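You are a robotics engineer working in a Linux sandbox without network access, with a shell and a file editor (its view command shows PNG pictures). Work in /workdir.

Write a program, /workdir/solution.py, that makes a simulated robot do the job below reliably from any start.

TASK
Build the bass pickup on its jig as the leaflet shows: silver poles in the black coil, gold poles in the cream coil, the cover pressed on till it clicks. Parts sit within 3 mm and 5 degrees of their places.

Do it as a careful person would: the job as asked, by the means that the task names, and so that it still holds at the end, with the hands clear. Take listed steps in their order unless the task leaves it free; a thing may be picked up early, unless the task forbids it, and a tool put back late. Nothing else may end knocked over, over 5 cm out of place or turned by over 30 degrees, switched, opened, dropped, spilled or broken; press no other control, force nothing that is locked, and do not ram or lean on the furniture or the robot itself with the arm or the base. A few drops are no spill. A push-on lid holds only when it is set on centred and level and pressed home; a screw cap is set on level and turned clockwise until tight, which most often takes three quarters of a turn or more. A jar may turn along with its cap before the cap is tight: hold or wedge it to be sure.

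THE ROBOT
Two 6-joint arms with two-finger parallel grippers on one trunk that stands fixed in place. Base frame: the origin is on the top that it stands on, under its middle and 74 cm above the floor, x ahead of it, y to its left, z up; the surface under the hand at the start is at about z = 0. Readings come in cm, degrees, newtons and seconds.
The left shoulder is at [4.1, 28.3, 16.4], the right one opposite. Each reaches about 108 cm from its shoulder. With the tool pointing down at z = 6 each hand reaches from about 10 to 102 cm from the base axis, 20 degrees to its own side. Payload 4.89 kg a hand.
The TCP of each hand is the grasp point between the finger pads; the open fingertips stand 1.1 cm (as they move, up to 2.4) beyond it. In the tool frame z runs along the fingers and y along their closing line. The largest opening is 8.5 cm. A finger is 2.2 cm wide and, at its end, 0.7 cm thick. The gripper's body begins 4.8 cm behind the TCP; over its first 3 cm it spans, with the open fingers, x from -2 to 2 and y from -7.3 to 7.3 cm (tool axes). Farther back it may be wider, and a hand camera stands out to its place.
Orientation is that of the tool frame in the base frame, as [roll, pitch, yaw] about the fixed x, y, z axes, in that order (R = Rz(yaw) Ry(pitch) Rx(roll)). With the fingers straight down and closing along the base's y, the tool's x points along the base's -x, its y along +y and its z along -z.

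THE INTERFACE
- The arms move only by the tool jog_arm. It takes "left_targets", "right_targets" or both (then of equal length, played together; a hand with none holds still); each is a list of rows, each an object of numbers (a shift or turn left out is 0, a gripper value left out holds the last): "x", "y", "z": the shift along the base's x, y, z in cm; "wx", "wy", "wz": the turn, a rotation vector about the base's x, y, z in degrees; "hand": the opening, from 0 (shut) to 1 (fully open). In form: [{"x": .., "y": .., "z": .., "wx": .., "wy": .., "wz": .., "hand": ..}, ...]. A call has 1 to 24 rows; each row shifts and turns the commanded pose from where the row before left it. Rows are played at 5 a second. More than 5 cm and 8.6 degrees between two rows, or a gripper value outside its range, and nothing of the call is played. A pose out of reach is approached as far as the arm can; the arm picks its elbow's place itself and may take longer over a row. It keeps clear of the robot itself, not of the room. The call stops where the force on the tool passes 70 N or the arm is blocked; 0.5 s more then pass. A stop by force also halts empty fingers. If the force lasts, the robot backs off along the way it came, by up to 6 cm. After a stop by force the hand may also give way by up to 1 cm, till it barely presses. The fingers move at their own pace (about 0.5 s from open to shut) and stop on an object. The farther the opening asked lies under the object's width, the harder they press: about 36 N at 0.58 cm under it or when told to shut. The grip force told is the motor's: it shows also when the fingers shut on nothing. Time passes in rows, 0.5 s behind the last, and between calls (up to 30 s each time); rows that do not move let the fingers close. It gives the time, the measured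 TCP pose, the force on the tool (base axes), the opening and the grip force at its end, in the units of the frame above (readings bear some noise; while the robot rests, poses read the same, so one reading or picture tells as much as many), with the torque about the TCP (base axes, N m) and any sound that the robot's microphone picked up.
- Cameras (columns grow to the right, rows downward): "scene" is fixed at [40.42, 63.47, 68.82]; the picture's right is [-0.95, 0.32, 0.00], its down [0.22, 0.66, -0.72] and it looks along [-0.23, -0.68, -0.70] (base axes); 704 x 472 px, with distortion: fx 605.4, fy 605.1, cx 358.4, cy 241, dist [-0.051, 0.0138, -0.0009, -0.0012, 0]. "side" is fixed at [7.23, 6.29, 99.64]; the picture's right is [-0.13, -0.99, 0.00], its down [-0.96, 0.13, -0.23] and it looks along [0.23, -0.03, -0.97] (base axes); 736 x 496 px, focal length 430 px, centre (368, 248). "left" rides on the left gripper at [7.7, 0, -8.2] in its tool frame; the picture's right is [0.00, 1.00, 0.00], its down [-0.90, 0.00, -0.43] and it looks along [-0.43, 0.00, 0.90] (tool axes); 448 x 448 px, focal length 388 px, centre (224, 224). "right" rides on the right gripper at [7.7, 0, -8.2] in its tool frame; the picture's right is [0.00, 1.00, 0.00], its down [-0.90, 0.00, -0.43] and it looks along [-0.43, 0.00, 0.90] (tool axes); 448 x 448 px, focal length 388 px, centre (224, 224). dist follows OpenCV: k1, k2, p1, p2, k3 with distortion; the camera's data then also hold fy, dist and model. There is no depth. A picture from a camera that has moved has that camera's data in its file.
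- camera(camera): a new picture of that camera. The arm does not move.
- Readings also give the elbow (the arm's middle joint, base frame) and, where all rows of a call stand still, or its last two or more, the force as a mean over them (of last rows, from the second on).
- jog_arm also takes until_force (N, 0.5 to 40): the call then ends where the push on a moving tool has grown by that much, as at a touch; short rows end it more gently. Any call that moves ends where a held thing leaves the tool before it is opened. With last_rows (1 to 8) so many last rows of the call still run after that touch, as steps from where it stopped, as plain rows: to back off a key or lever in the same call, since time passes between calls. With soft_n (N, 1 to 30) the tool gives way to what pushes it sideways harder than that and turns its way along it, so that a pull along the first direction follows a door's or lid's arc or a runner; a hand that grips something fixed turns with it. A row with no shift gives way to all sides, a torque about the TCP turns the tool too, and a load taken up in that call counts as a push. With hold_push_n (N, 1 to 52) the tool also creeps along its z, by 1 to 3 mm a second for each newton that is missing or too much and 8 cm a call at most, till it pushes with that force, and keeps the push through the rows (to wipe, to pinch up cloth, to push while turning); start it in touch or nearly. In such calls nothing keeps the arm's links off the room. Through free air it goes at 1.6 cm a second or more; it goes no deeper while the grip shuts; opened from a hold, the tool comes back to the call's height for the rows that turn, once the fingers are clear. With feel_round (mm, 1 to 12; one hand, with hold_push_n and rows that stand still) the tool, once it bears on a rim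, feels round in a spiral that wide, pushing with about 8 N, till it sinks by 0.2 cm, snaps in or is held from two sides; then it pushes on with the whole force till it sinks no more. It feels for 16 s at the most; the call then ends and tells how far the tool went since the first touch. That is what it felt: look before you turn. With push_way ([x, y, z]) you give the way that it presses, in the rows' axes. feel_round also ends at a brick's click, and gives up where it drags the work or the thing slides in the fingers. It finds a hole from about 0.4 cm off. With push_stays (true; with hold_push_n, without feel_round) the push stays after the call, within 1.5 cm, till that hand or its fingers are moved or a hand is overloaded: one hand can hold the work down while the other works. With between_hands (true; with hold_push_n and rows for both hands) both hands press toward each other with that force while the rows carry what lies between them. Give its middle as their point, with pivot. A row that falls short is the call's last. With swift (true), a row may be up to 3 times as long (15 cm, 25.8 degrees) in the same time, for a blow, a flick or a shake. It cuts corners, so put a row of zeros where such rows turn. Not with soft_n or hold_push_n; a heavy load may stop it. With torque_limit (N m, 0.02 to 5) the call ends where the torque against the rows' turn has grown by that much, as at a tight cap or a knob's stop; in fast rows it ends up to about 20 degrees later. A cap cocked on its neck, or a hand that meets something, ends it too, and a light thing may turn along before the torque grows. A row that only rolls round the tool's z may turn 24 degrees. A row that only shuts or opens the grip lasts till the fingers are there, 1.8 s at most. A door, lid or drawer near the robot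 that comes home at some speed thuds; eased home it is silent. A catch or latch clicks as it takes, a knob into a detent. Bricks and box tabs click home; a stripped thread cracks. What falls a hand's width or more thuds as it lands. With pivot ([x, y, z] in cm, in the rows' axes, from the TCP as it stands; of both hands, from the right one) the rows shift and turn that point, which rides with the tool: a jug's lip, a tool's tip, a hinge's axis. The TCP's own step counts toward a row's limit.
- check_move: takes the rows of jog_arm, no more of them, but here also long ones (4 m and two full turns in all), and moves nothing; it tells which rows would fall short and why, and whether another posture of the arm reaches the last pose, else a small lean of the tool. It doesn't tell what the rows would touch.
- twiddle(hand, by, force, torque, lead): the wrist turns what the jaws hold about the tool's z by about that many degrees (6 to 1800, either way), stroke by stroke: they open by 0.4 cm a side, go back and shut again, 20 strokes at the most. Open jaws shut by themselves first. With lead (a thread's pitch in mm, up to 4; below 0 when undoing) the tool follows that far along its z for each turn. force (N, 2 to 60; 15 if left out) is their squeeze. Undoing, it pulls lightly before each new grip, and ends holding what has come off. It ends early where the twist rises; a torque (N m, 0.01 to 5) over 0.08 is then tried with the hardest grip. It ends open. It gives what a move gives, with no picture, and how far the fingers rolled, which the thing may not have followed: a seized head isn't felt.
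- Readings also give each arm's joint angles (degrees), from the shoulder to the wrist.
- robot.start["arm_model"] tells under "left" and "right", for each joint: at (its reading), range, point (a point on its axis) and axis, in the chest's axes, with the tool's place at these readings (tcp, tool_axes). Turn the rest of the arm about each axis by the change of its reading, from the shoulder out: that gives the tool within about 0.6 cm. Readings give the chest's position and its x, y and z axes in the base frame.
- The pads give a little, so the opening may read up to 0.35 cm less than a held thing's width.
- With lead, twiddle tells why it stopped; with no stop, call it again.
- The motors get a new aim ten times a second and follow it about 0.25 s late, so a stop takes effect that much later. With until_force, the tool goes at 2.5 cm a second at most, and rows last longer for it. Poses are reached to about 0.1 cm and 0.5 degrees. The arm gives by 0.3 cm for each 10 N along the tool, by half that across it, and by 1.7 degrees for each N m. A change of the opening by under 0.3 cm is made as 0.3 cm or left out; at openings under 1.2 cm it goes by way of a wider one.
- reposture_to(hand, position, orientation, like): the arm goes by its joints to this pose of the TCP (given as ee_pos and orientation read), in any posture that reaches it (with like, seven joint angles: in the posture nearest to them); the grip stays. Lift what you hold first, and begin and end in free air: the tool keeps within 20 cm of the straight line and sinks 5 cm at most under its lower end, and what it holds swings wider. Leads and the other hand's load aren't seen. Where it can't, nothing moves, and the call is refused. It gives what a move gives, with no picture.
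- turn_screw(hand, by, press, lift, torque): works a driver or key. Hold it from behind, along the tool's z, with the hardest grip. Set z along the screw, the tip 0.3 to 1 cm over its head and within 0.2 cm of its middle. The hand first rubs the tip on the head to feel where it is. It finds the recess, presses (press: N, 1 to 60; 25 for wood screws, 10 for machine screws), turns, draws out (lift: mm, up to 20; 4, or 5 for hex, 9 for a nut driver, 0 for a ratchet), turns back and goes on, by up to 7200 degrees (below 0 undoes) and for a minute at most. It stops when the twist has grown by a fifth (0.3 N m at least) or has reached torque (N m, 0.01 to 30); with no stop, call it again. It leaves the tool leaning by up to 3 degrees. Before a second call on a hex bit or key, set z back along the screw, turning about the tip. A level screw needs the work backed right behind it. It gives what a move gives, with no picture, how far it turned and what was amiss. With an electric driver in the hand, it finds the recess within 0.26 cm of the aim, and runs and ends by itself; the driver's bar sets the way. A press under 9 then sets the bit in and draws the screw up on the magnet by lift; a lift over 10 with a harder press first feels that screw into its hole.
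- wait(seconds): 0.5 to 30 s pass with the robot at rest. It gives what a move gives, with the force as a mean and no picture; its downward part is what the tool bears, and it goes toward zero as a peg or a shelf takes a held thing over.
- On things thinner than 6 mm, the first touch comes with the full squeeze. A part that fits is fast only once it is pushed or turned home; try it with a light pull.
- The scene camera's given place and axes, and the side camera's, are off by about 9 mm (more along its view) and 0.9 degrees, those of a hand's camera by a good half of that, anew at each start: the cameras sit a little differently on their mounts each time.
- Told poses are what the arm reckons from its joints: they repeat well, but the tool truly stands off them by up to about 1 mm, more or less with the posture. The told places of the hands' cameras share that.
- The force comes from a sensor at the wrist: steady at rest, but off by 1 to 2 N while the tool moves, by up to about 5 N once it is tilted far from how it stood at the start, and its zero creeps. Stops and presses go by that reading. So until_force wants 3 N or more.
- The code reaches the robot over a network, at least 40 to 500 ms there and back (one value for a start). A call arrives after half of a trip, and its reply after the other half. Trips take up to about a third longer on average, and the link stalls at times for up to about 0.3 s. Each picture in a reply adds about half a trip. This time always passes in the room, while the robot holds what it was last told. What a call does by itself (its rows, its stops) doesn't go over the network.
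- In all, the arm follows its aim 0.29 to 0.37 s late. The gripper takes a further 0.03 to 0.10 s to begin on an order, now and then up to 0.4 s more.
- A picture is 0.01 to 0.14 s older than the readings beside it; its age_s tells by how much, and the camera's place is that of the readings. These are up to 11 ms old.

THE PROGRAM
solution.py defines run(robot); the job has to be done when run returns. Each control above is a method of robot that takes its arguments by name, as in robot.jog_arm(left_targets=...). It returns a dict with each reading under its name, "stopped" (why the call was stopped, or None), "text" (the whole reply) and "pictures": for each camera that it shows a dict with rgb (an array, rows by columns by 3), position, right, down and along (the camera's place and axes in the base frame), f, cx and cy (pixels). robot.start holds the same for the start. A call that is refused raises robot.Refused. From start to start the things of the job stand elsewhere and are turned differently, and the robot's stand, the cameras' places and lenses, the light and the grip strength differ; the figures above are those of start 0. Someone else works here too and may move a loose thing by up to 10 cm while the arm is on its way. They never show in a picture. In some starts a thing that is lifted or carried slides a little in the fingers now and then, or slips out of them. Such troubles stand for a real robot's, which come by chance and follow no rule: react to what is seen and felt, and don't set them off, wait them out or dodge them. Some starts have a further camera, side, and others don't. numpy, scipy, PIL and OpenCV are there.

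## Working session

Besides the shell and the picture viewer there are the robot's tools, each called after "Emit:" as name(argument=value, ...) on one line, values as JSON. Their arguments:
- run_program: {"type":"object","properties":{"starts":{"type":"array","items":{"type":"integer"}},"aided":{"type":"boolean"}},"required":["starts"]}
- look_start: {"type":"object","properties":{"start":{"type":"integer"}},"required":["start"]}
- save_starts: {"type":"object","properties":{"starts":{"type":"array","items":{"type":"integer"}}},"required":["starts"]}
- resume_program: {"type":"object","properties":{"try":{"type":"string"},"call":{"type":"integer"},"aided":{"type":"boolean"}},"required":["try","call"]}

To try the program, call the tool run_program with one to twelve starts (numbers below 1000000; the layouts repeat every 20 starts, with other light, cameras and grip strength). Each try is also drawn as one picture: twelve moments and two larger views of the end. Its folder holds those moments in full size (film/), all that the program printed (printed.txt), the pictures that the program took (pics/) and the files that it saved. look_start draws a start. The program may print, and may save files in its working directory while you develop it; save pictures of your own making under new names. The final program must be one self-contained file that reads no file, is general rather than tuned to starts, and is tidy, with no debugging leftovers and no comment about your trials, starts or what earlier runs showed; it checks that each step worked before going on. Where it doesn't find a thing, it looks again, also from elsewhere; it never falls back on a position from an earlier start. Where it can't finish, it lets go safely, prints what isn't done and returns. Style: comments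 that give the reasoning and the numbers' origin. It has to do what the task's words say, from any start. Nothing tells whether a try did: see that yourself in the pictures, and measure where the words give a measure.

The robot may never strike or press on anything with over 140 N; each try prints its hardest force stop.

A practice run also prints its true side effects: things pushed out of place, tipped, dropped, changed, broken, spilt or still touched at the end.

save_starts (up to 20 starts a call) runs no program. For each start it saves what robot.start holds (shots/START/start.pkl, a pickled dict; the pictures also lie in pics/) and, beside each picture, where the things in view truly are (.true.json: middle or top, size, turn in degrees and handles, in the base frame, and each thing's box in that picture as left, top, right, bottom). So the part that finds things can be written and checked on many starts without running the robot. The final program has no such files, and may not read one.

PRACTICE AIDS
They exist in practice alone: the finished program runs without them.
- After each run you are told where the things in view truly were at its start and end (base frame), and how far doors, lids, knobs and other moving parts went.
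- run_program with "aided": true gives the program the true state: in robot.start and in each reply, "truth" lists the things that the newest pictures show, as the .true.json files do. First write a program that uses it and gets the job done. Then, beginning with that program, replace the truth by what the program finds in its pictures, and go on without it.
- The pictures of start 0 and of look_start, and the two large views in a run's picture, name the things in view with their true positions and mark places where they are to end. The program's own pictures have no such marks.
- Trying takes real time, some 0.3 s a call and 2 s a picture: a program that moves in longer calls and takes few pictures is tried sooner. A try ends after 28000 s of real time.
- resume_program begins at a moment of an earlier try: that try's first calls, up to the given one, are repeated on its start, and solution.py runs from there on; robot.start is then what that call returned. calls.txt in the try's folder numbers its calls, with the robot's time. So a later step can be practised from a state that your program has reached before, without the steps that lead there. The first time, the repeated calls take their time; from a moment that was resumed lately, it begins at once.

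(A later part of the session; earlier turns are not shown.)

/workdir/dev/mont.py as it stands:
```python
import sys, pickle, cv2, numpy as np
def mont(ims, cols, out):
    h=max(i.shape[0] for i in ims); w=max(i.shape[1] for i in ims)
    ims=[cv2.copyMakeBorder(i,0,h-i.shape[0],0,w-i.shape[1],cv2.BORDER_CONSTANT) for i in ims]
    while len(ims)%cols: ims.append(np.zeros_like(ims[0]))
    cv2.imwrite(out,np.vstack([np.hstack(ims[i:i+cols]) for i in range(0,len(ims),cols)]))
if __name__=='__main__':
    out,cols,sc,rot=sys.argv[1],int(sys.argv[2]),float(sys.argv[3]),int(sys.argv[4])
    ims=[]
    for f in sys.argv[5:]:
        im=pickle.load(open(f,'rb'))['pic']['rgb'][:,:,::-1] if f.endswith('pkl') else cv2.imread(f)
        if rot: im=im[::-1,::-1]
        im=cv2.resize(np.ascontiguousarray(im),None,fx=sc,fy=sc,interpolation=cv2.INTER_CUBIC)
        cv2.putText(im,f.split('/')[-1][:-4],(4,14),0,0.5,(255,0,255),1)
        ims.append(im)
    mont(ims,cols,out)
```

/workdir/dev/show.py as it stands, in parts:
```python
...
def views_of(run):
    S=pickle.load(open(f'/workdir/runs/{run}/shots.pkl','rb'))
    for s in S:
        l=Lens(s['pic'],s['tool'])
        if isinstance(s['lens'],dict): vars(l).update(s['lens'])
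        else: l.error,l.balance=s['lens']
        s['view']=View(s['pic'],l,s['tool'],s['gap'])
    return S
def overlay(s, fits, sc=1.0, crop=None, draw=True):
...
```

Emit:
run_program(starts=[144,145,146,147,148,149,150,152,153,155,158,133])

```text
start 144: the program ran to its end; ended at 607 s after 490 calls; force stops 0; side effects: none; picture: runs/031_start144/film.png
truly, at the start (base frame, cm): base plate middle [21.6, 12.4, 2.2], turned -95.0 degrees; bar magnet middle [24.3, 18.7, 1.3], turned -55.0 degrees; black coil middle [36.7, 13.9, 0.7], turned -96.0 degrees; silver pole piece middle [14.0, -3.1, 1.1], turned -94.0 degrees; silver pole piece middle [34.7, -31.6, 1.1], turned 91.0 degrees; silver pole piece middle [38.4, -21.8, 1.1], turned 95.0 degrees; silver pole piece middle [11.4, -12.2, 1.1], turned 146.0 degrees; cream coil middle [17.3, 6.5, 0.7], turned -145.0 degrees; gold pole piece middle [35.8, -25.5, 1.1], turned 65.0 degrees; gold pole piece middle [16.8, 0.8, 1.1], turned -158.0 degrees; gold pole piece middle [16.0, -33.3, 1.1], turned 61.0 degrees; gold pole piece middle [15.2, -10.8, 1.1], turned 16.0 degrees; bass cover middle [40.9, -12.9, 1.1], turned -98.0 degrees; leaflet middle [60.7, -1.7, 13.3], turned -87.0 degrees; switch tip middle [39.3, 36.5, 1.6], turned -90.0 degrees; knurled nut middle [35.3, 36.5, 1.8], turned -90.0 degrees
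truly, at the end (base frame, cm): base plate middle [29.8, -2.0, 3.2], turned -90.0 degrees; bar magnet middle [29.9, -2.1, 2.9], turned -90.0 degrees; black coil middle [28.6, -2.0, 3.9], turned -90.0 degrees; silver pole piece middle [28.6, -4.9, 3.7], turned -48.0 degrees; silver pole piece middle [28.6, -1.1, 3.7], turned -177.0 degrees; silver pole piece middle [28.6, -3.0, 3.7], turned 170.0 degrees; silver pole piece middle [28.6, 0.8, 3.7], turned 174.0 degrees; cream coil middle [31.0, -2.0, 3.9], turned -90.0 degrees; gold pole piece middle [31.0, -3.0, 3.7], turned 158.0 degrees; gold pole piece middle [31.0, -4.9, 3.7], turned 168.0 degrees; gold pole piece middle [31.0, -1.1, 3.7], turned 72.0 degrees; bass cover middle [29.8, -2.0, 3.7], turned -90.0 degrees; control knob middle [47.8, 45.3, 1.0], turned -90.0 degrees; control knob middle [47.8, 50.9, 1.0], turned -90.0 degrees; pickup cover middle [39.3, 45.3, 0.9], turned -86.0 degrees; pickup cover middle [39.3, 50.9, 0.9], turned -89.0 degrees
The pickup is built and its cover has clicked.
pictures 80 cpu 67

start 145: the program ran to its end; ended at 667 s after 433 calls; force stops 0; side effects: none; picture: runs/031_start145/film.png
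truly, at the start (base frame, cm): base plate middle [35.2, 20.0, 0.8], turned -92.0 degrees; bar magnet middle [28.6, 19.7, 1.3], turned -119.0 degrees; black coil middle [8.3, 20.3, 0.7], turned 2.0 degrees; silver pole piece middle [30.2, -3.0, 1.1], turned -150.0 degrees; silver pole piece middle [12.0, 1.1, 1.1], turned -118.0 degrees; silver pole piece middle [41.5, 1.8, 1.1], turned 140.0 degrees; cream coil middle [36.2, 3.0, 0.7], turned -68.0 degrees; gold pole piece middle [36.4, 11.5, 1.1], turned 99.0 degrees; gold pole piece middle [38.9, -5.3, 1.1], turned -12.0 degrees; gold pole piece middle [32.8, -5.9, 1.1], turned 156.0 degrees; gold pole piece middle [8.0, -5.1, 1.1], turned 147.0 degrees; bass cover middle [38.3, -23.2, 1.1], turned 127.0 degrees; leaflet middle [56.2, -2.9, 13.3], turned -91.0 degrees; magnet rest middle [28.6, 19.7, 0.5], turned -119.0 degrees; switch tip middle [34.3, 41.5, 1.6], turned -90.0 degrees; knurled nut middle [30.3, 41.5, 1.8], turned -90.0 degrees
truly, at the end (base frame, cm): base plate middle [24.8, 3.0, 3.2], turned -90.0 degrees; bar magnet middle [24.8, 2.9, 2.9], turned 90.0 degrees; black coil middle [23.6, 2.9, 3.9], turned 90.0 degrees; silver pole piece middle [23.6, 2.0, 3.7], turned -160.0 degrees; silver pole piece middle [23.6, 3.9, 3.7], turned -60.0 degrees; silver pole piece middle [23.6, 5.8, 3.7], turned -152.0 degrees; silver pole piece middle [23.6, 0.1, 3.7], turned 78.0 degrees; cream coil middle [26.0, 3.0, 3.9], turned -90.0 degrees; gold pole piece middle [26.0, 0.1, 3.7], turned 43.0 degrees; gold pole piece middle [26.0, 2.0, 3.7], turned 48.0 degrees; gold pole piece middle [26.0, 3.9, 3.7], turned -121.0 degrees; gold pole piece middle [26.0, 5.8, 3.7], turned 112.0 degrees; bass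 cover middle [24.8, 3.0, 3.7], turned -91.0 degrees; control knob middle [42.8, 50.3, 1.0], turned -90.0 degrees; switch tip middle [34.3, 41.5, 1.6], turned -90.0 degrees; control knob middle [42.8, 55.9, 1.0], turned -90.0 degrees
Setback: the silver pole slipped out.
The pickup is built and its cover has clicked.
pictures 85 cpu 70

start 146: the program ran to its end; ended at 620 s after 402 calls; force stops 0; side effects: none; picture: runs/031_start146/film.png
truly, at the start (base frame, cm): base plate middle [37.2, 20.9, 2.0], turned -56.0 degrees; bar magnet middle [41.9, 21.4, 1.3], turned -69.0 degrees; black coil middle [20.5, 18.9, 0.7], turned 21.0 degrees; silver pole piece middle [15.7, 7.5, 1.1], turned 111.0 degrees; silver pole piece middle [23.8, -25.0, 1.1], turned 34.0 degrees; silver pole piece middle [12.2, -1.2, 1.1], turned -65.0 degrees; silver pole piece middle [42.1, -0.9, 1.1], turned -178.0 degrees; cream coil middle [34.2, 7.5, 0.7], turned -57.0 degrees; gold pole piece middle [15.3, -12.9, 1.1], turned 5.0 degrees; gold pole piece middle [9.5, -7.3, 1.1], turned -67.0 degrees; gold pole piece middle [30.5, -23.1, 1.1], turned 98.0 degrees; gold pole piece middle [31.6, -19.2, 1.1], turned 82.0 degrees; bass cover middle [38.5, -10.5, 1.1], turned -100.0 degrees; leaflet middle [57.8, 10.6, 13.3], turned -91.0 degrees; magnet rest middle [41.9, 21.4, 0.5], turned -69.0 degrees; pole rack middle [23.3, -9.5, 0.7], turned -90.0 degrees
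truly, at the end (base frame, cm): base plate middle [24.8, 8.0, 3.2], turned -90.0 degrees; bar magnet middle [24.9, 8.0, 2.9], turned -90.0 degrees; black coil middle [23.6, 8.0, 3.9], turned -90.0 degrees; silver pole piece middle [23.6, 10.8, 3.7], turned 69.0 degrees; silver pole piece middle [23.6, 5.2, 3.7], turned 108.0 degrees; silver pole piece middle [23.6, 7.1, 3.7], turned -9.0 degrees; silver pole piece middle [23.6, 9.0, 3.7], turned -117.0 degrees; cream coil middle [26.1, 8.0, 3.9], turned -90.0 degrees; bass cover middle [24.8, 8.0, 3.7], turned -91.0 degrees; peg board middle [28.3, 46.5, 1.0], turned -90.0 degrees; magnet rest middle [41.9, 21.4, 0.5], turned -69.0 degrees; knurled nut middle [22.3, 46.5, 1.8], turned -90.0 degrees; leaflet middle [57.7, -75.0, 13.3], turned -90.0 degrees; leaflet middle [57.8, 10.6, 13.3], turned -91.0 degrees; bare pickup middle [22.8, 55.3, 0.9], turned -95.0 degrees; plate rest middle [34.4, 18.5, 0.7], turned -69.0 degrees
The pickup is built and its cover has clicked.
pictures 80 cpu 56

start 147: the program ran to its end; ended at 671 s after 415 calls; force stops 0; side effects: none; picture: runs/031_start147/film.png
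truly, at the start (base frame, cm): base plate middle [10.2, 7.2, 0.8], turned -91.0 degrees; bar magnet middle [24.6, 26.7, 1.3], turned -74.0 degrees; black coil middle [35.7, 23.3, 0.7], turned 87.0 degrees; silver pole piece middle [18.2, -26.2, 1.1], turned 30.0 degrees; silver pole piece middle [8.8, -8.2, 1.1], turned 12.0 degrees; silver pole piece middle [3.6, -16.5, 1.1], turned -166.0 degrees; silver pole piece middle [24.6, 18.2, 1.1], turned -35.0 degrees; cream coil middle [32.5, 7.0, 0.7], turned -114.0 degrees; gold pole piece middle [28.9, 17.2, 1.1], turned -158.0 degrees; gold pole piece middle [33.3, 14.5, 1.1], turned -33.0 degrees; gold pole piece middle [8.2, 15.9, 1.1], turned 150.0 degrees; gold pole piece middle [23.5, -23.1, 1.1], turned -13.0 degrees; bass cover middle [31.3, -10.3, 1.1], turned 70.0 degrees; leaflet middle [52.5, 11.0, 13.3], turned -89.0 degrees
truly, at the end (base frame, cm): base plate middle [19.8, 8.0, 3.2], turned -90.0 degrees; bar magnet middle [19.8, 7.9, 2.9], turned -90.0 degrees; black coil middle [18.6, 7.9, 3.9], turned 89.0 degrees; silver pole piece middle [18.6, 7.0, 3.7], turned 91.0 degrees; silver pole piece middle [18.6, 5.1, 3.7], turned 23.0 degrees; silver pole piece middle [18.6, 8.9, 3.7], turned -136.0 degrees; silver pole piece middle [18.6, 10.8, 3.7], turned -100.0 degrees; cream coil middle [21.0, 7.9, 3.9], turned -90.0 degrees; gold pole piece middle [21.0, 5.1, 3.7], turned 137.0 degrees; gold pole piece middle [21.0, 8.9, 3.7], turned -97.0 degrees; gold pole piece middle [21.0, 7.0, 3.7], turned 118.0 degrees; bass cover middle [19.8, 8.0, 3.7], turned 89.0 degrees; control knob middle [37.8, 55.3, 1.0], turned -90.0 degrees; control knob middle [37.8, 60.9, 1.0], turned -90.0 degrees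; knurled nut middle [25.3, 46.5, 1.8], turned -90.0 degrees; pickup cover middle [29.3, 55.3, 0.9], turned -86.0 degrees
The pickup is built and its cover has clicked.
pictures 80 cpu 57

start 148: the program ran to its end; ended at 639 s after 405 calls; force stops 0; side effects: none; picture: runs/031_start148/film.png
truly, at the start (base frame, cm): base plate middle [43.4, 24.1, 0.8], turned -96.0 degrees; bar magnet middle [39.8, 15.6, 1.3], turned -126.0 degrees; black coil middle [13.3, 0.8, 0.7], turned 127.0 degrees; silver pole piece middle [38.8, 2.6, 1.1], turned 23.0 degrees; silver pole piece middle [4.9, -14.1, 1.1], turned -11.0 degrees; silver pole piece middle [35.8, 6.9, 1.1], turned 176.0 degrees; silver pole piece middle [14.8, -9.8, 1.1], turned -148.0 degrees; cream coil middle [37.1, -6.8, 0.7], turned -67.0 degrees; gold pole piece middle [38.9, -14.1, 1.1], turned -157.0 degrees; gold pole piece middle [47.7, -5.1, 1.1], turned 60.0 degrees; gold pole piece middle [20.4, -4.3, 1.1], turned -111.0 degrees; gold pole piece middle [21.2, 5.9, 1.1], turned 71.0 degrees; bass cover middle [25.8, -33.4, 1.1], turned 168.0 degrees; magnet rest middle [39.8, 15.6, 0.5], turned -126.0 degrees; leaflet middle [61.7, -4.7, 13.3], turned -89.0 degrees; plate rest middle [33.3, 20.2, 0.7], turned -126.0 degrees
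truly, at the end (base frame, cm): base plate middle [29.8, -2.0, 3.2], turned -90.0 degrees; bar magnet middle [29.8, -2.0, 2.9], turned 90.0 degrees; black coil middle [28.5, -2.0, 3.9], turned 90.0 degrees; silver pole piece middle [28.5, 0.9, 3.7], turned -46.0 degrees; silver pole piece middle [28.5, -2.9, 3.7], turned 19.0 degrees; silver pole piece middle [28.5, -1.0, 3.7], turned 113.0 degrees; silver pole piece middle [28.5, -4.8, 3.7], turned -104.0 degrees; cream coil middle [30.9, -2.0, 3.9], turned -90.0 degrees; gold pole piece middle [30.9, -2.9, 3.7], turned -77.0 degrees; gold pole piece middle [30.9, -4.8, 3.7], turned 120.0 degrees; gold pole piece middle [30.9, -1.0, 3.7], turned -70.0 degrees; gold pole piece middle [30.9, 0.9, 3.7], turned 23.0 degrees; bass cover middle [29.8, -2.0, 3.7], turned -90.0 degrees; control knob middle [47.8, 45.3, 1.0], turned -90.0 degrees; control knob middle [47.8, 50.9, 1.0], turned -90.0 degrees; pickup cover middle [39.3, 45.3, 0.9], turned -86.0 degrees
The pickup is built and its cover has clicked.
pictures 80 cpu 60

start 149: the program ran to its end; ended at 735 s after 432 calls; force stops 0; side effects: none; picture: runs/031_start149/film.png
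truly, at the start (base frame, cm): base plate middle [35.6, 21.6, 1.5], turned -91.0 degrees; bar magnet middle [31.9, 13.9, 1.3], turned -94.0 degrees; black coil middle [40.2, 8.9, 0.7], turned 70.0 degrees; silver pole piece middle [37.5, -20.7, 1.1], turned -137.0 degrees; silver pole piece middle [25.1, 4.9, 1.1], turned 0.0 degrees; silver pole piece middle [32.0, -33.7, 1.1], turned 64.0 degrees; silver pole piece middle [35.1, -28.4, 1.1], turned 159.0 degrees; cream coil middle [44.0, -10.7, 0.7], turned 156.0 degrees; gold pole piece middle [16.0, -28.0, 1.1], turned 110.0 degrees; gold pole piece middle [19.6, -9.5, 1.1], turned -139.0 degrees; gold pole piece middle [44.8, -24.5, 1.1], turned 89.0 degrees; gold pole piece middle [21.8, 4.2, 1.1], turned -117.0 degrees; bass cover middle [13.1, -5.1, 1.1], turned 69.0 degrees; leaflet middle [62.8, -1.4, 13.3], turned -88.0 degrees; magnet rest middle [31.9, 13.9, 0.5], turned -94.0 degrees; pole rack middle [28.3, -19.5, 0.7], turned -90.0 degrees
truly, at the end (base frame, cm): base plate middle [29.8, -2.0, 3.2], turned -90.0 degrees; bar magnet middle [29.8, -2.0, 2.9], turned -90.0 degrees; black coil middle [28.6, -2.0, 3.9], turned 90.0 degrees; silver pole piece middle [28.6, 0.9, 3.7], turned -64.0 degrees; silver pole piece middle [28.6, -3.0, 3.7], turned -59.0 degrees; silver pole piece middle [28.6, -4.9, 3.7], turned 165.0 degrees; silver pole piece middle [28.6, -1.1, 3.7], turned -108.0 degrees; cream coil middle [31.0, -2.0, 3.9], turned -90.0 degrees; gold pole piece middle [31.0, -2.9, 3.7], turned 169.0 degrees; gold pole piece middle [31.0, -4.8, 3.7], turned -95.0 degrees; gold pole piece middle [31.0, 0.9, 3.7], turned 177.0 degrees; gold pole piece middle [31.0, -1.0, 3.7], turned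 -162.0 degrees; bass cover middle [29.8, -2.0, 3.7], turned 91.0 degrees; control knob middle [47.8, 45.3, 1.0], turned -90.0 degrees; control knob middle [47.8, 50.9, 1.0], turned -90.0 degrees; pickup cover middle [39.3, 45.3, 0.9], turned -86.0 degrees
Setback: the plate isn't where it was.
The pickup is built and its cover has clicked.
pictures 85 cpu 64

start 150: the program ran to its end; ended at 784 s after 470 calls; force stops 0; side effects: none; picture: runs/031_start150/film.png
truly, at the start (base frame, cm): base plate middle [16.0, 30.1, 1.9], turned 142.0 degrees; bar magnet middle [33.5, 25.3, 1.3], turned -109.0 degrees; black coil middle [22.0, 5.2, 0.7], turned -56.0 degrees; silver pole piece middle [19.2, -1.5, 1.1], turned -66.0 degrees; silver pole piece middle [28.8, 21.6, 1.1], turned -54.0 degrees; silver pole piece middle [39.7, 4.9, 1.1], turned 63.0 degrees; silver pole piece middle [17.0, -10.9, 1.1], turned -136.0 degrees; cream coil middle [43.7, 16.9, 0.7], turned -135.0 degrees; gold pole piece middle [13.4, 8.4, 1.1], turned 74.0 degrees; gold pole piece middle [23.7, -18.9, 1.1], turned -1.0 degrees; gold pole piece middle [13.2, 0.5, 1.1], turned -105.0 degrees; gold pole piece middle [42.3, 8.0, 1.1], turned -169.0 degrees; bass cover middle [43.3, -24.7, 1.1], turned 95.0 degrees; leaflet middle [61.0, 9.1, 13.3], turned -85.0 degrees; leaflet middle [62.7, -75.0, 13.3], turned -90.0 degrees; magnet rest middle [33.5, 25.3, 0.5], turned -109.0 degrees
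truly, at the end (base frame, cm): base plate middle [29.8, 8.0, 3.2], turned 90.0 degrees; bar magnet middle [29.8, 7.9, 2.9], turned 90.0 degrees; black coil middle [28.6, 7.9, 3.9], turned -90.0 degrees; silver pole piece middle [28.6, 5.1, 3.7], turned -41.0 degrees; silver pole piece middle [28.6, 10.8, 3.7], turned -134.0 degrees; silver pole piece middle [28.6, 8.9, 3.7], turned 5.0 degrees; silver pole piece middle [28.6, 7.0, 3.7], turned -118.0 degrees; cream coil middle [31.0, 7.9, 3.9], turned 90.0 degrees; gold pole piece middle [31.0, 7.0, 3.7], turned 45.0 degrees; gold pole piece middle [31.0, 8.9, 3.7], turned 59.0 degrees; gold pole piece middle [31.0, 5.1, 3.7], turned -79.0 degrees; gold pole piece middle [31.0, 10.8, 3.7], turned 134.0 degrees; bass cover middle [29.8, 8.0, 3.7], turned 89.0 degrees; knurled nut middle [35.3, 46.5, 1.8], turned -90.0 degrees; control knob middle [47.8, 55.3, 1.0], turned -90.0 degrees; pickup cover middle [39.3, 55.3, 0.9], turned -86.0 degrees
Setback: the black coil slipped out.
The pickup is built and its cover has clicked.
pictures 90 cpu 70

start 152: the program ran to its end; ended at 602 s after 407 calls; force stops 0; side effects: none; picture: runs/031_start152/film.png
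truly, at the start (base frame, cm): base plate middle [34.4, 29.1, 1.9], turned -122.0 degrees; bar magnet middle [31.7, 27.0, 1.3], turned -94.0 degrees; black coil middle [22.6, 31.6, 0.7], turned 12.0 degrees; silver pole piece middle [17.8, 23.7, 1.1], turned 12.0 degrees; silver pole piece middle [6.8, 7.6, 1.1], turned -18.0 degrees; silver pole piece middle [13.1, -2.7, 1.1], turned 173.0 degrees; silver pole piece middle [17.0, 1.3, 1.1], turned 100.0 degrees; cream coil middle [34.0, 0.7, 0.7], turned 70.0 degrees; gold pole piece middle [38.4, 18.4, 1.1], turned -55.0 degrees; gold pole piece middle [33.9, -10.4, 1.1], turned -145.0 degrees; gold pole piece middle [37.0, -13.8, 1.1], turned 87.0 degrees; gold pole piece middle [17.1, -1.6, 1.1], turned 46.0 degrees; bass cover middle [0.5, -11.2, 1.1], turned 3.0 degrees; leaflet middle [54.7, 13.9, 13.3], turned -98.0 degrees; control knob middle [42.8, 55.3, 1.0], turned -90.0 degrees; control knob middle [42.8, 60.9, 1.0], turned -90.0 degrees
truly, at the end (base frame, cm): base plate middle [24.8, 8.0, 3.2], turned 90.0 degrees; bar magnet middle [24.8, 8.0, 2.9], turned 91.0 degrees; black coil middle [23.5, 8.0, 3.9], turned -90.0 degrees; silver pole piece middle [23.5, 8.9, 3.7], turned -66.0 degrees; silver pole piece middle [23.5, 5.1, 3.7], turned -36.0 degrees; silver pole piece middle [23.6, 10.8, 3.7], turned -130.0 degrees; silver pole piece middle [23.5, 7.0, 3.7], turned 71.0 degrees; cream coil middle [25.9, 8.0, 3.9], turned 90.0 degrees; gold pole piece middle [25.9, 8.9, 3.7], turned -139.0 degrees; gold pole piece middle [25.9, 5.1, 3.7], turned -81.0 degrees; gold pole piece middle [25.9, 10.8, 3.7], turned 146.0 degrees; gold pole piece middle [25.9, 7.0, 3.7], turned 76.0 degrees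; bass cover middle [24.8, 8.0, 3.7], turned 90.0 degrees; switch tip middle [34.3, 46.5, 1.6], turned -90.0 degrees; control knob middle [42.8, 55.3, 1.0], turned -90.0 degrees; knurled nut middle [30.3, 46.5, 1.8], turned -90.0 degrees
The pickup is built and its cover has clicked.
pictures 82 cpu 63

start 153: the program ran to its end; ended at 599 s after 408 calls; force stops 0; side effects: none; picture: runs/031_start153/film.png
truly, at the start (base frame, cm): base plate middle [42.4, 8.3, 2.1], turned -115.0 degrees; bar magnet middle [33.3, 17.1, 1.3], turned -76.0 degrees; black coil middle [38.5, 28.9, 0.7], turned 85.0 degrees; silver pole piece middle [33.5, -8.1, 1.1], turned 167.0 degrees; silver pole piece middle [42.0, -15.1, 1.1], turned -86.0 degrees; silver pole piece middle [48.1, -16.1, 1.1], turned 89.0 degrees; silver pole piece middle [39.9, -2.5, 1.1], turned 132.0 degrees; cream coil middle [40.9, 5.2, 0.7], turned -99.0 degrees; gold pole piece middle [19.9, 1.3, 1.1], turned 138.0 degrees; gold pole piece middle [20.4, -9.8, 1.1], turned -27.0 degrees; gold pole piece middle [22.7, 15.6, 1.1], turned 57.0 degrees; gold pole piece middle [43.3, -5.8, 1.1], turned -48.0 degrees; bass cover middle [36.3, -16.3, 1.1], turned -87.0 degrees; leaflet middle [61.5, -5.8, 13.3], turned -93.0 degrees; magnet rest middle [33.3, 17.1, 0.5], turned -76.0 degrees; pole rack middle [28.3, -14.5, 0.7], turned -90.0 degrees
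truly, at the end (base frame, cm): base plate middle [29.8, 3.0, 3.2], turned -90.0 degrees; bar magnet middle [29.8, 3.0, 2.9], turned -90.0 degrees; black coil middle [28.6, 3.0, 3.9], turned -90.0 degrees; silver pole piece middle [28.6, 2.0, 3.7], turned -115.0 degrees; silver pole piece middle [28.6, 0.1, 3.7], turned -14.0 degrees; silver pole piece middle [28.6, 3.9, 3.7], turned 178.0 degrees; silver pole piece middle [28.6, 5.8, 3.7], turned -167.0 degrees; cream coil middle [30.9, 2.9, 3.9], turned -90.0 degrees; gold pole piece middle [31.0, 5.8, 3.7], turned 107.0 degrees; gold pole piece middle [30.9, 3.9, 3.7], turned 17.0 degrees; gold pole piece middle [31.0, 2.0, 3.7], turned -17.0 degrees; gold pole piece middle [31.0, 0.1, 3.7], turned 14.0 degrees; bass cover middle [29.8, 3.0, 3.7], turned -90.0 degrees; switch tip middle [39.3, 41.5, 1.6], turned -90.0 degrees; control knob middle [47.8, 50.3, 1.0], turned -90.0 degrees; knurled nut middle [35.3, 41.5, 1.8], turned -90.0 degrees
The pickup is built and its cover has clicked.
pictures 81 cpu 63

start 155: the program ran to its end; ended at 716 s after 409 calls; force stops 0; side effects: none; picture: runs/031_start155/film.png
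truly, at the start (base frame, cm): base plate middle [40.5, 8.5, 1.9], turned -50.0 degrees; bar magnet middle [34.5, 29.2, 1.3], turned -66.0 degrees; black coil middle [44.5, 28.5, 0.7], turned 76.0 degrees; silver pole piece middle [22.3, 5.6, 1.1], turned -177.0 degrees; silver pole piece middle [9.6, -2.2, 1.1], turned 61.0 degrees; silver pole piece middle [34.8, -22.6, 1.1], turned -170.0 degrees; silver pole piece middle [20.6, -0.5, 1.1], turned -39.0 degrees; cream coil middle [42.7, 8.6, 0.7], turned -100.0 degrees; gold pole piece middle [41.7, -1.0, 1.1], turned 117.0 degrees; gold pole piece middle [24.0, 13.3, 1.1], turned 14.0 degrees; gold pole piece middle [7.3, -7.0, 1.1], turned 116.0 degrees; gold pole piece middle [47.5, -9.0, 1.1], turned -60.0 degrees; bass cover middle [40.4, -17.6, 1.1], turned 91.0 degrees; leaflet middle [62.0, 8.4, 13.3], turned -92.0 degrees; control knob middle [47.8, 55.3, 1.0], turned -90.0 degrees; pole rack middle [28.3, -9.5, 0.7], turned -90.0 degrees
truly, at the end (base frame, cm): base plate middle [29.8, 8.0, 3.2], turned -90.0 degrees; bar magnet middle [29.9, 8.0, 2.9], turned -90.0 degrees; black coil middle [28.6, 8.0, 3.9], turned -90.0 degrees; silver pole piece middle [28.7, 8.9, 3.7], turned 136.0 degrees; silver pole piece middle [28.6, 7.0, 3.7], turned 156.0 degrees; silver pole piece middle [28.7, 10.8, 3.7], turned -98.0 degrees; silver pole piece middle [28.6, 5.1, 3.7], turned -11.0 degrees; cream coil middle [31.0, 8.0, 3.9], turned -90.0 degrees; gold pole piece middle [31.0, 5.1, 3.7], turned 174.0 degrees; gold pole piece middle [31.1, 8.9, 3.7], turned -63.0 degrees; gold pole piece middle [31.0, 7.0, 3.7], turned 111.0 degrees; gold pole piece middle [31.1, 10.8, 3.7], turned 2.0 degrees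; bass cover middle [29.8, 8.0, 3.7], turned 89.0 degrees; knurled nut middle [35.3, 46.5, 1.8], turned -90.0 degrees; control knob middle [47.8, 55.3, 1.0], turned -90.0 degrees; pickup cover middle [39.3, 55.3, 0.9], turned -86.0 degrees
The pickup is built and its cover has clicked.
pictures 80 cpu 57

start 158: the program ran to its end; ended at 707 s after 458 calls; force stops 0; side effects: none; picture: runs/031_start158/film.png
truly, at the start (base frame, cm): base plate middle [32.7, 24.0, 0.8], turned 12.0 degrees; bar magnet middle [23.5, 15.9, 1.3], turned -99.0 degrees; black coil middle [2.0, 16.8, 0.7], turned 53.0 degrees; silver pole piece middle [7.9, -1.1, 1.1], turned 59.0 degrees; silver pole piece middle [27.8, -0.1, 1.1], turned -7.0 degrees; silver pole piece middle [29.7, -20.6, 1.1], turned 156.0 degrees; silver pole piece middle [35.9, -22.7, 1.1], turned -140.0 degrees; cream coil middle [36.0, 5.6, 0.7], turned 59.0 degrees; gold pole piece middle [-4.6, -12.2, 1.1], turned -104.0 degrees; gold pole piece middle [9.7, -10.5, 1.1], turned -155.0 degrees; gold pole piece middle [11.0, 17.4, 1.1], turned 25.0 degrees; gold pole piece middle [26.9, 8.0, 1.1], turned -88.0 degrees; bass cover middle [29.0, -9.9, 1.1], turned 82.0 degrees; leaflet middle [52.1, 1.6, 13.3], turned -87.0 degrees; pole rack middle [18.3, -14.5, 0.7], turned -90.0 degrees; magnet rest middle [23.5, 15.9, 0.5], turned -99.0 degrees
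truly, at the end (base frame, cm): base plate middle [19.8, 3.0, 3.2], turned -90.0 degrees; bar magnet middle [19.8, 3.0, 2.9], turned -90.0 degrees; black coil middle [18.5, 2.9, 3.9], turned 90.0 degrees; silver pole piece middle [18.5, 5.8, 3.7], turned -1.0 degrees; silver pole piece middle [18.5, 1.9, 3.7], turned 41.0 degrees; silver pole piece middle [18.5, 3.8, 3.7], turned -132.0 degrees; silver pole piece middle [18.5, 0.0, 3.7], turned -72.0 degrees; cream coil middle [21.0, 2.9, 3.9], turned 90.0 degrees; gold pole piece middle [21.0, 0.1, 3.7], turned -105.0 degrees; gold pole piece middle [21.0, 2.0, 3.7], turned -132.0 degrees; gold pole piece middle [21.0, 5.8, 3.7], turned -19.0 degrees; gold pole piece middle [21.0, 3.9, 3.7], turned -145.0 degrees; bass cover middle [19.8, 3.0, 3.7], turned 90.0 degrees; control knob middle [37.8, 50.3, 1.0], turned -90.0 degrees; control knob middle [37.8, 55.9, 1.0], turned -90.0 degrees; pickup cover middle [29.3, 50.3, 0.9], turned -86.0 degrees
Setback: the fingers touched something beside the black coil.
The pickup is built and its cover has clicked.
pictures 89 cpu 74

start 133: the program ran to its end; ended at 625 s after 429 calls; force stops 0; side effects: none; picture: runs/031_start133/film.png
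truly, at the start (base frame, cm): base plate middle [42.4, 8.3, 2.1], turned -115.0 degrees; bar magnet middle [33.3, 17.1, 1.3], turned -76.0 degrees; black coil middle [38.5, 28.9, 0.7], turned 85.0 degrees; silver pole piece middle [33.5, -8.1, 1.1], turned 167.0 degrees; silver pole piece middle [42.0, -15.0, 1.1], turned -86.0 degrees; silver pole piece middle [48.2, -16.1, 1.1], turned 89.0 degrees; silver pole piece middle [39.9, -2.4, 1.1], turned 132.0 degrees; cream coil middle [40.9, 5.2, 0.7], turned -99.0 degrees; gold pole piece middle [19.9, 1.3, 1.1], turned 138.0 degrees; gold pole piece middle [20.4, -9.8, 1.1], turned -27.0 degrees; gold pole piece middle [22.7, 15.6, 1.1], turned 57.0 degrees; gold pole piece middle [43.3, -5.7, 1.1], turned -48.0 degrees; bass cover middle [36.3, -16.2, 1.1], turned -87.0 degrees; leaflet middle [61.5, -5.8, 13.3], turned -93.0 degrees; magnet rest middle [33.3, 17.1, 0.5], turned -76.0 degrees; plate rest middle [26.8, 19.5, 0.7], turned -90.0 degrees
truly, at the end (base frame, cm): base plate middle [29.8, 3.0, 3.2], turned -90.0 degrees; bar magnet middle [29.8, 3.0, 2.9], turned -91.0 degrees; black coil middle [28.6, 3.0, 3.9], turned -91.0 degrees; silver pole piece middle [28.6, 0.1, 3.7], turned -115.0 degrees; silver pole piece middle [28.6, 2.0, 3.7], turned -15.0 degrees; silver pole piece middle [28.6, 3.9, 3.7], turned 162.0 degrees; silver pole piece middle [28.6, 5.8, 3.7], turned -169.0 degrees; cream coil middle [31.0, 3.0, 3.9], turned -90.0 degrees; gold pole piece middle [31.0, 4.0, 3.7], turned 108.0 degrees; gold pole piece middle [31.0, 5.9, 3.7], turned 17.0 degrees; gold pole piece middle [31.0, 2.1, 3.7], turned -17.0 degrees; gold pole piece middle [31.0, 0.2, 3.7], turned 14.0 degrees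; bass cover middle [29.8, 3.0, 3.7], turned -91.0 degrees; switch tip middle [39.3, 41.5, 1.6], turned -90.0 degrees; control knob middle [47.8, 50.3, 1.0], turned -90.0 degrees; knurled nut middle [35.3, 41.5, 1.8], turned -90.0 degrees
Setback: the cream coil isn't where it was.
The pickup is built and its cover has clicked.
pictures 86 cpu 66
```

```bash
cd /workdir; grep -v -E " (jig|base|error|held|set|gap|agrees) " runs/031_start158/notes.txt | sed "s/silver pole/S/g; s/gold pole/G/g" | cut -c1-150 | grep -B3 -A5 SETBACK; n=$(grep SETBACK runs/031_start158/notes.txt | cut -d' ' -f1); grep "^$n " runs/031_start158/moves.txt | cut -c1-330 | head -4; n=${n#\#}; python3 - <<E
import sys; sys.path.insert(0,'/workdir/dev')
from show import *
ims=[]
for r in ('031_start144','031_start146','031_start147'):
    S=views_of(r); ims.append(overlay(S[-1],[],0.8,None,False))
S=views_of('031_start158')
ims+= [overlay(S[i],[],0.8,None,False) for i in ($n,$n+1,$n+4)]
cv2.imwrite('/workdir/view/a.png',np.vstack([np.hstack(ims[:3]),np.hstack(ims[3:])]))
E
```

```text
#32 ===== black coil
#32 plan left black coil [ 1.8 16.7  0. ] tilt 0 cost -0.66 lean 0 1.2 seat 2.3
#33 close black coil black coil 0.94 [0.14 -0.07 -0.00 | 0.0 -0.0 -0.0] [0.25 0.24 0.23]
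#33 SETBACK the fingers touched something beside the black coil
#36 stock [('black coil', [1.5, 21.9, 0.0], 0, 0.93), ('G', [11.0, 17.4, 0.0], 0, 0.8)]
#36 plan right black coil [ 1.5 21.9  0. ] tilt 0 cost -0.45 lean 0 1.2 seat 2.3
#37 close black coil black coil 0.98 [0.06 0.01 0.00 | 0.0 -0.0 -0.3] [0.13 0.12 0.11]
#38 close black coil black coil 0.89 [0.01 -0.00 0.00 | 0.0 -0.0 0.0] [0.07 0.06 0.05]
#41 seated? black coil black coil 0.93 0.03 -0.02 [-0.01 0.02 -0.04 | -0.3 -0.1 -0.1]
#33 t211.3 l 2 {} at [ 1.91 16.77  5.05] yaw -127 tw -59/-60 off [-0.06 -0.02 -0.03] [ 0.2 -0.  -0. ] gap 3.55 F [0.6 0.4 0.4] None []
#33 t213.9 l 14 {'until_force': 5} at [ 1.94 16.77  3.62] yaw -127 tw -60/-60 off [-0.03 -0.02  1.04] [ 0.3  0.  -0. ] gap 3.55 F [0.5 0.  0.3] stopped in row 10 (left hand): the force on the tool changed by as much as was asked; the commanded pose now lies on the row's line, as far along as the tool got []
#33 t215.1 l 1 {} at [ 1.94 16.77  3.62] yaw -127 tw -60/-60 off [-0.03 -0.02  0.  ] [ 0.2 -0.  -0. ] gap 4.05 F [ 0.3  0.3 -0.1] None []
#33 t217.3 l 6 {} at [ 1.94 16.82  8.1 ] yaw -127 tw -60/-60 off [-0.03  0.03 -0.02] [ 0.1 -0.1 -0. ] gap 4.05 F [ 0.7  0.  -0.7] None []
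```

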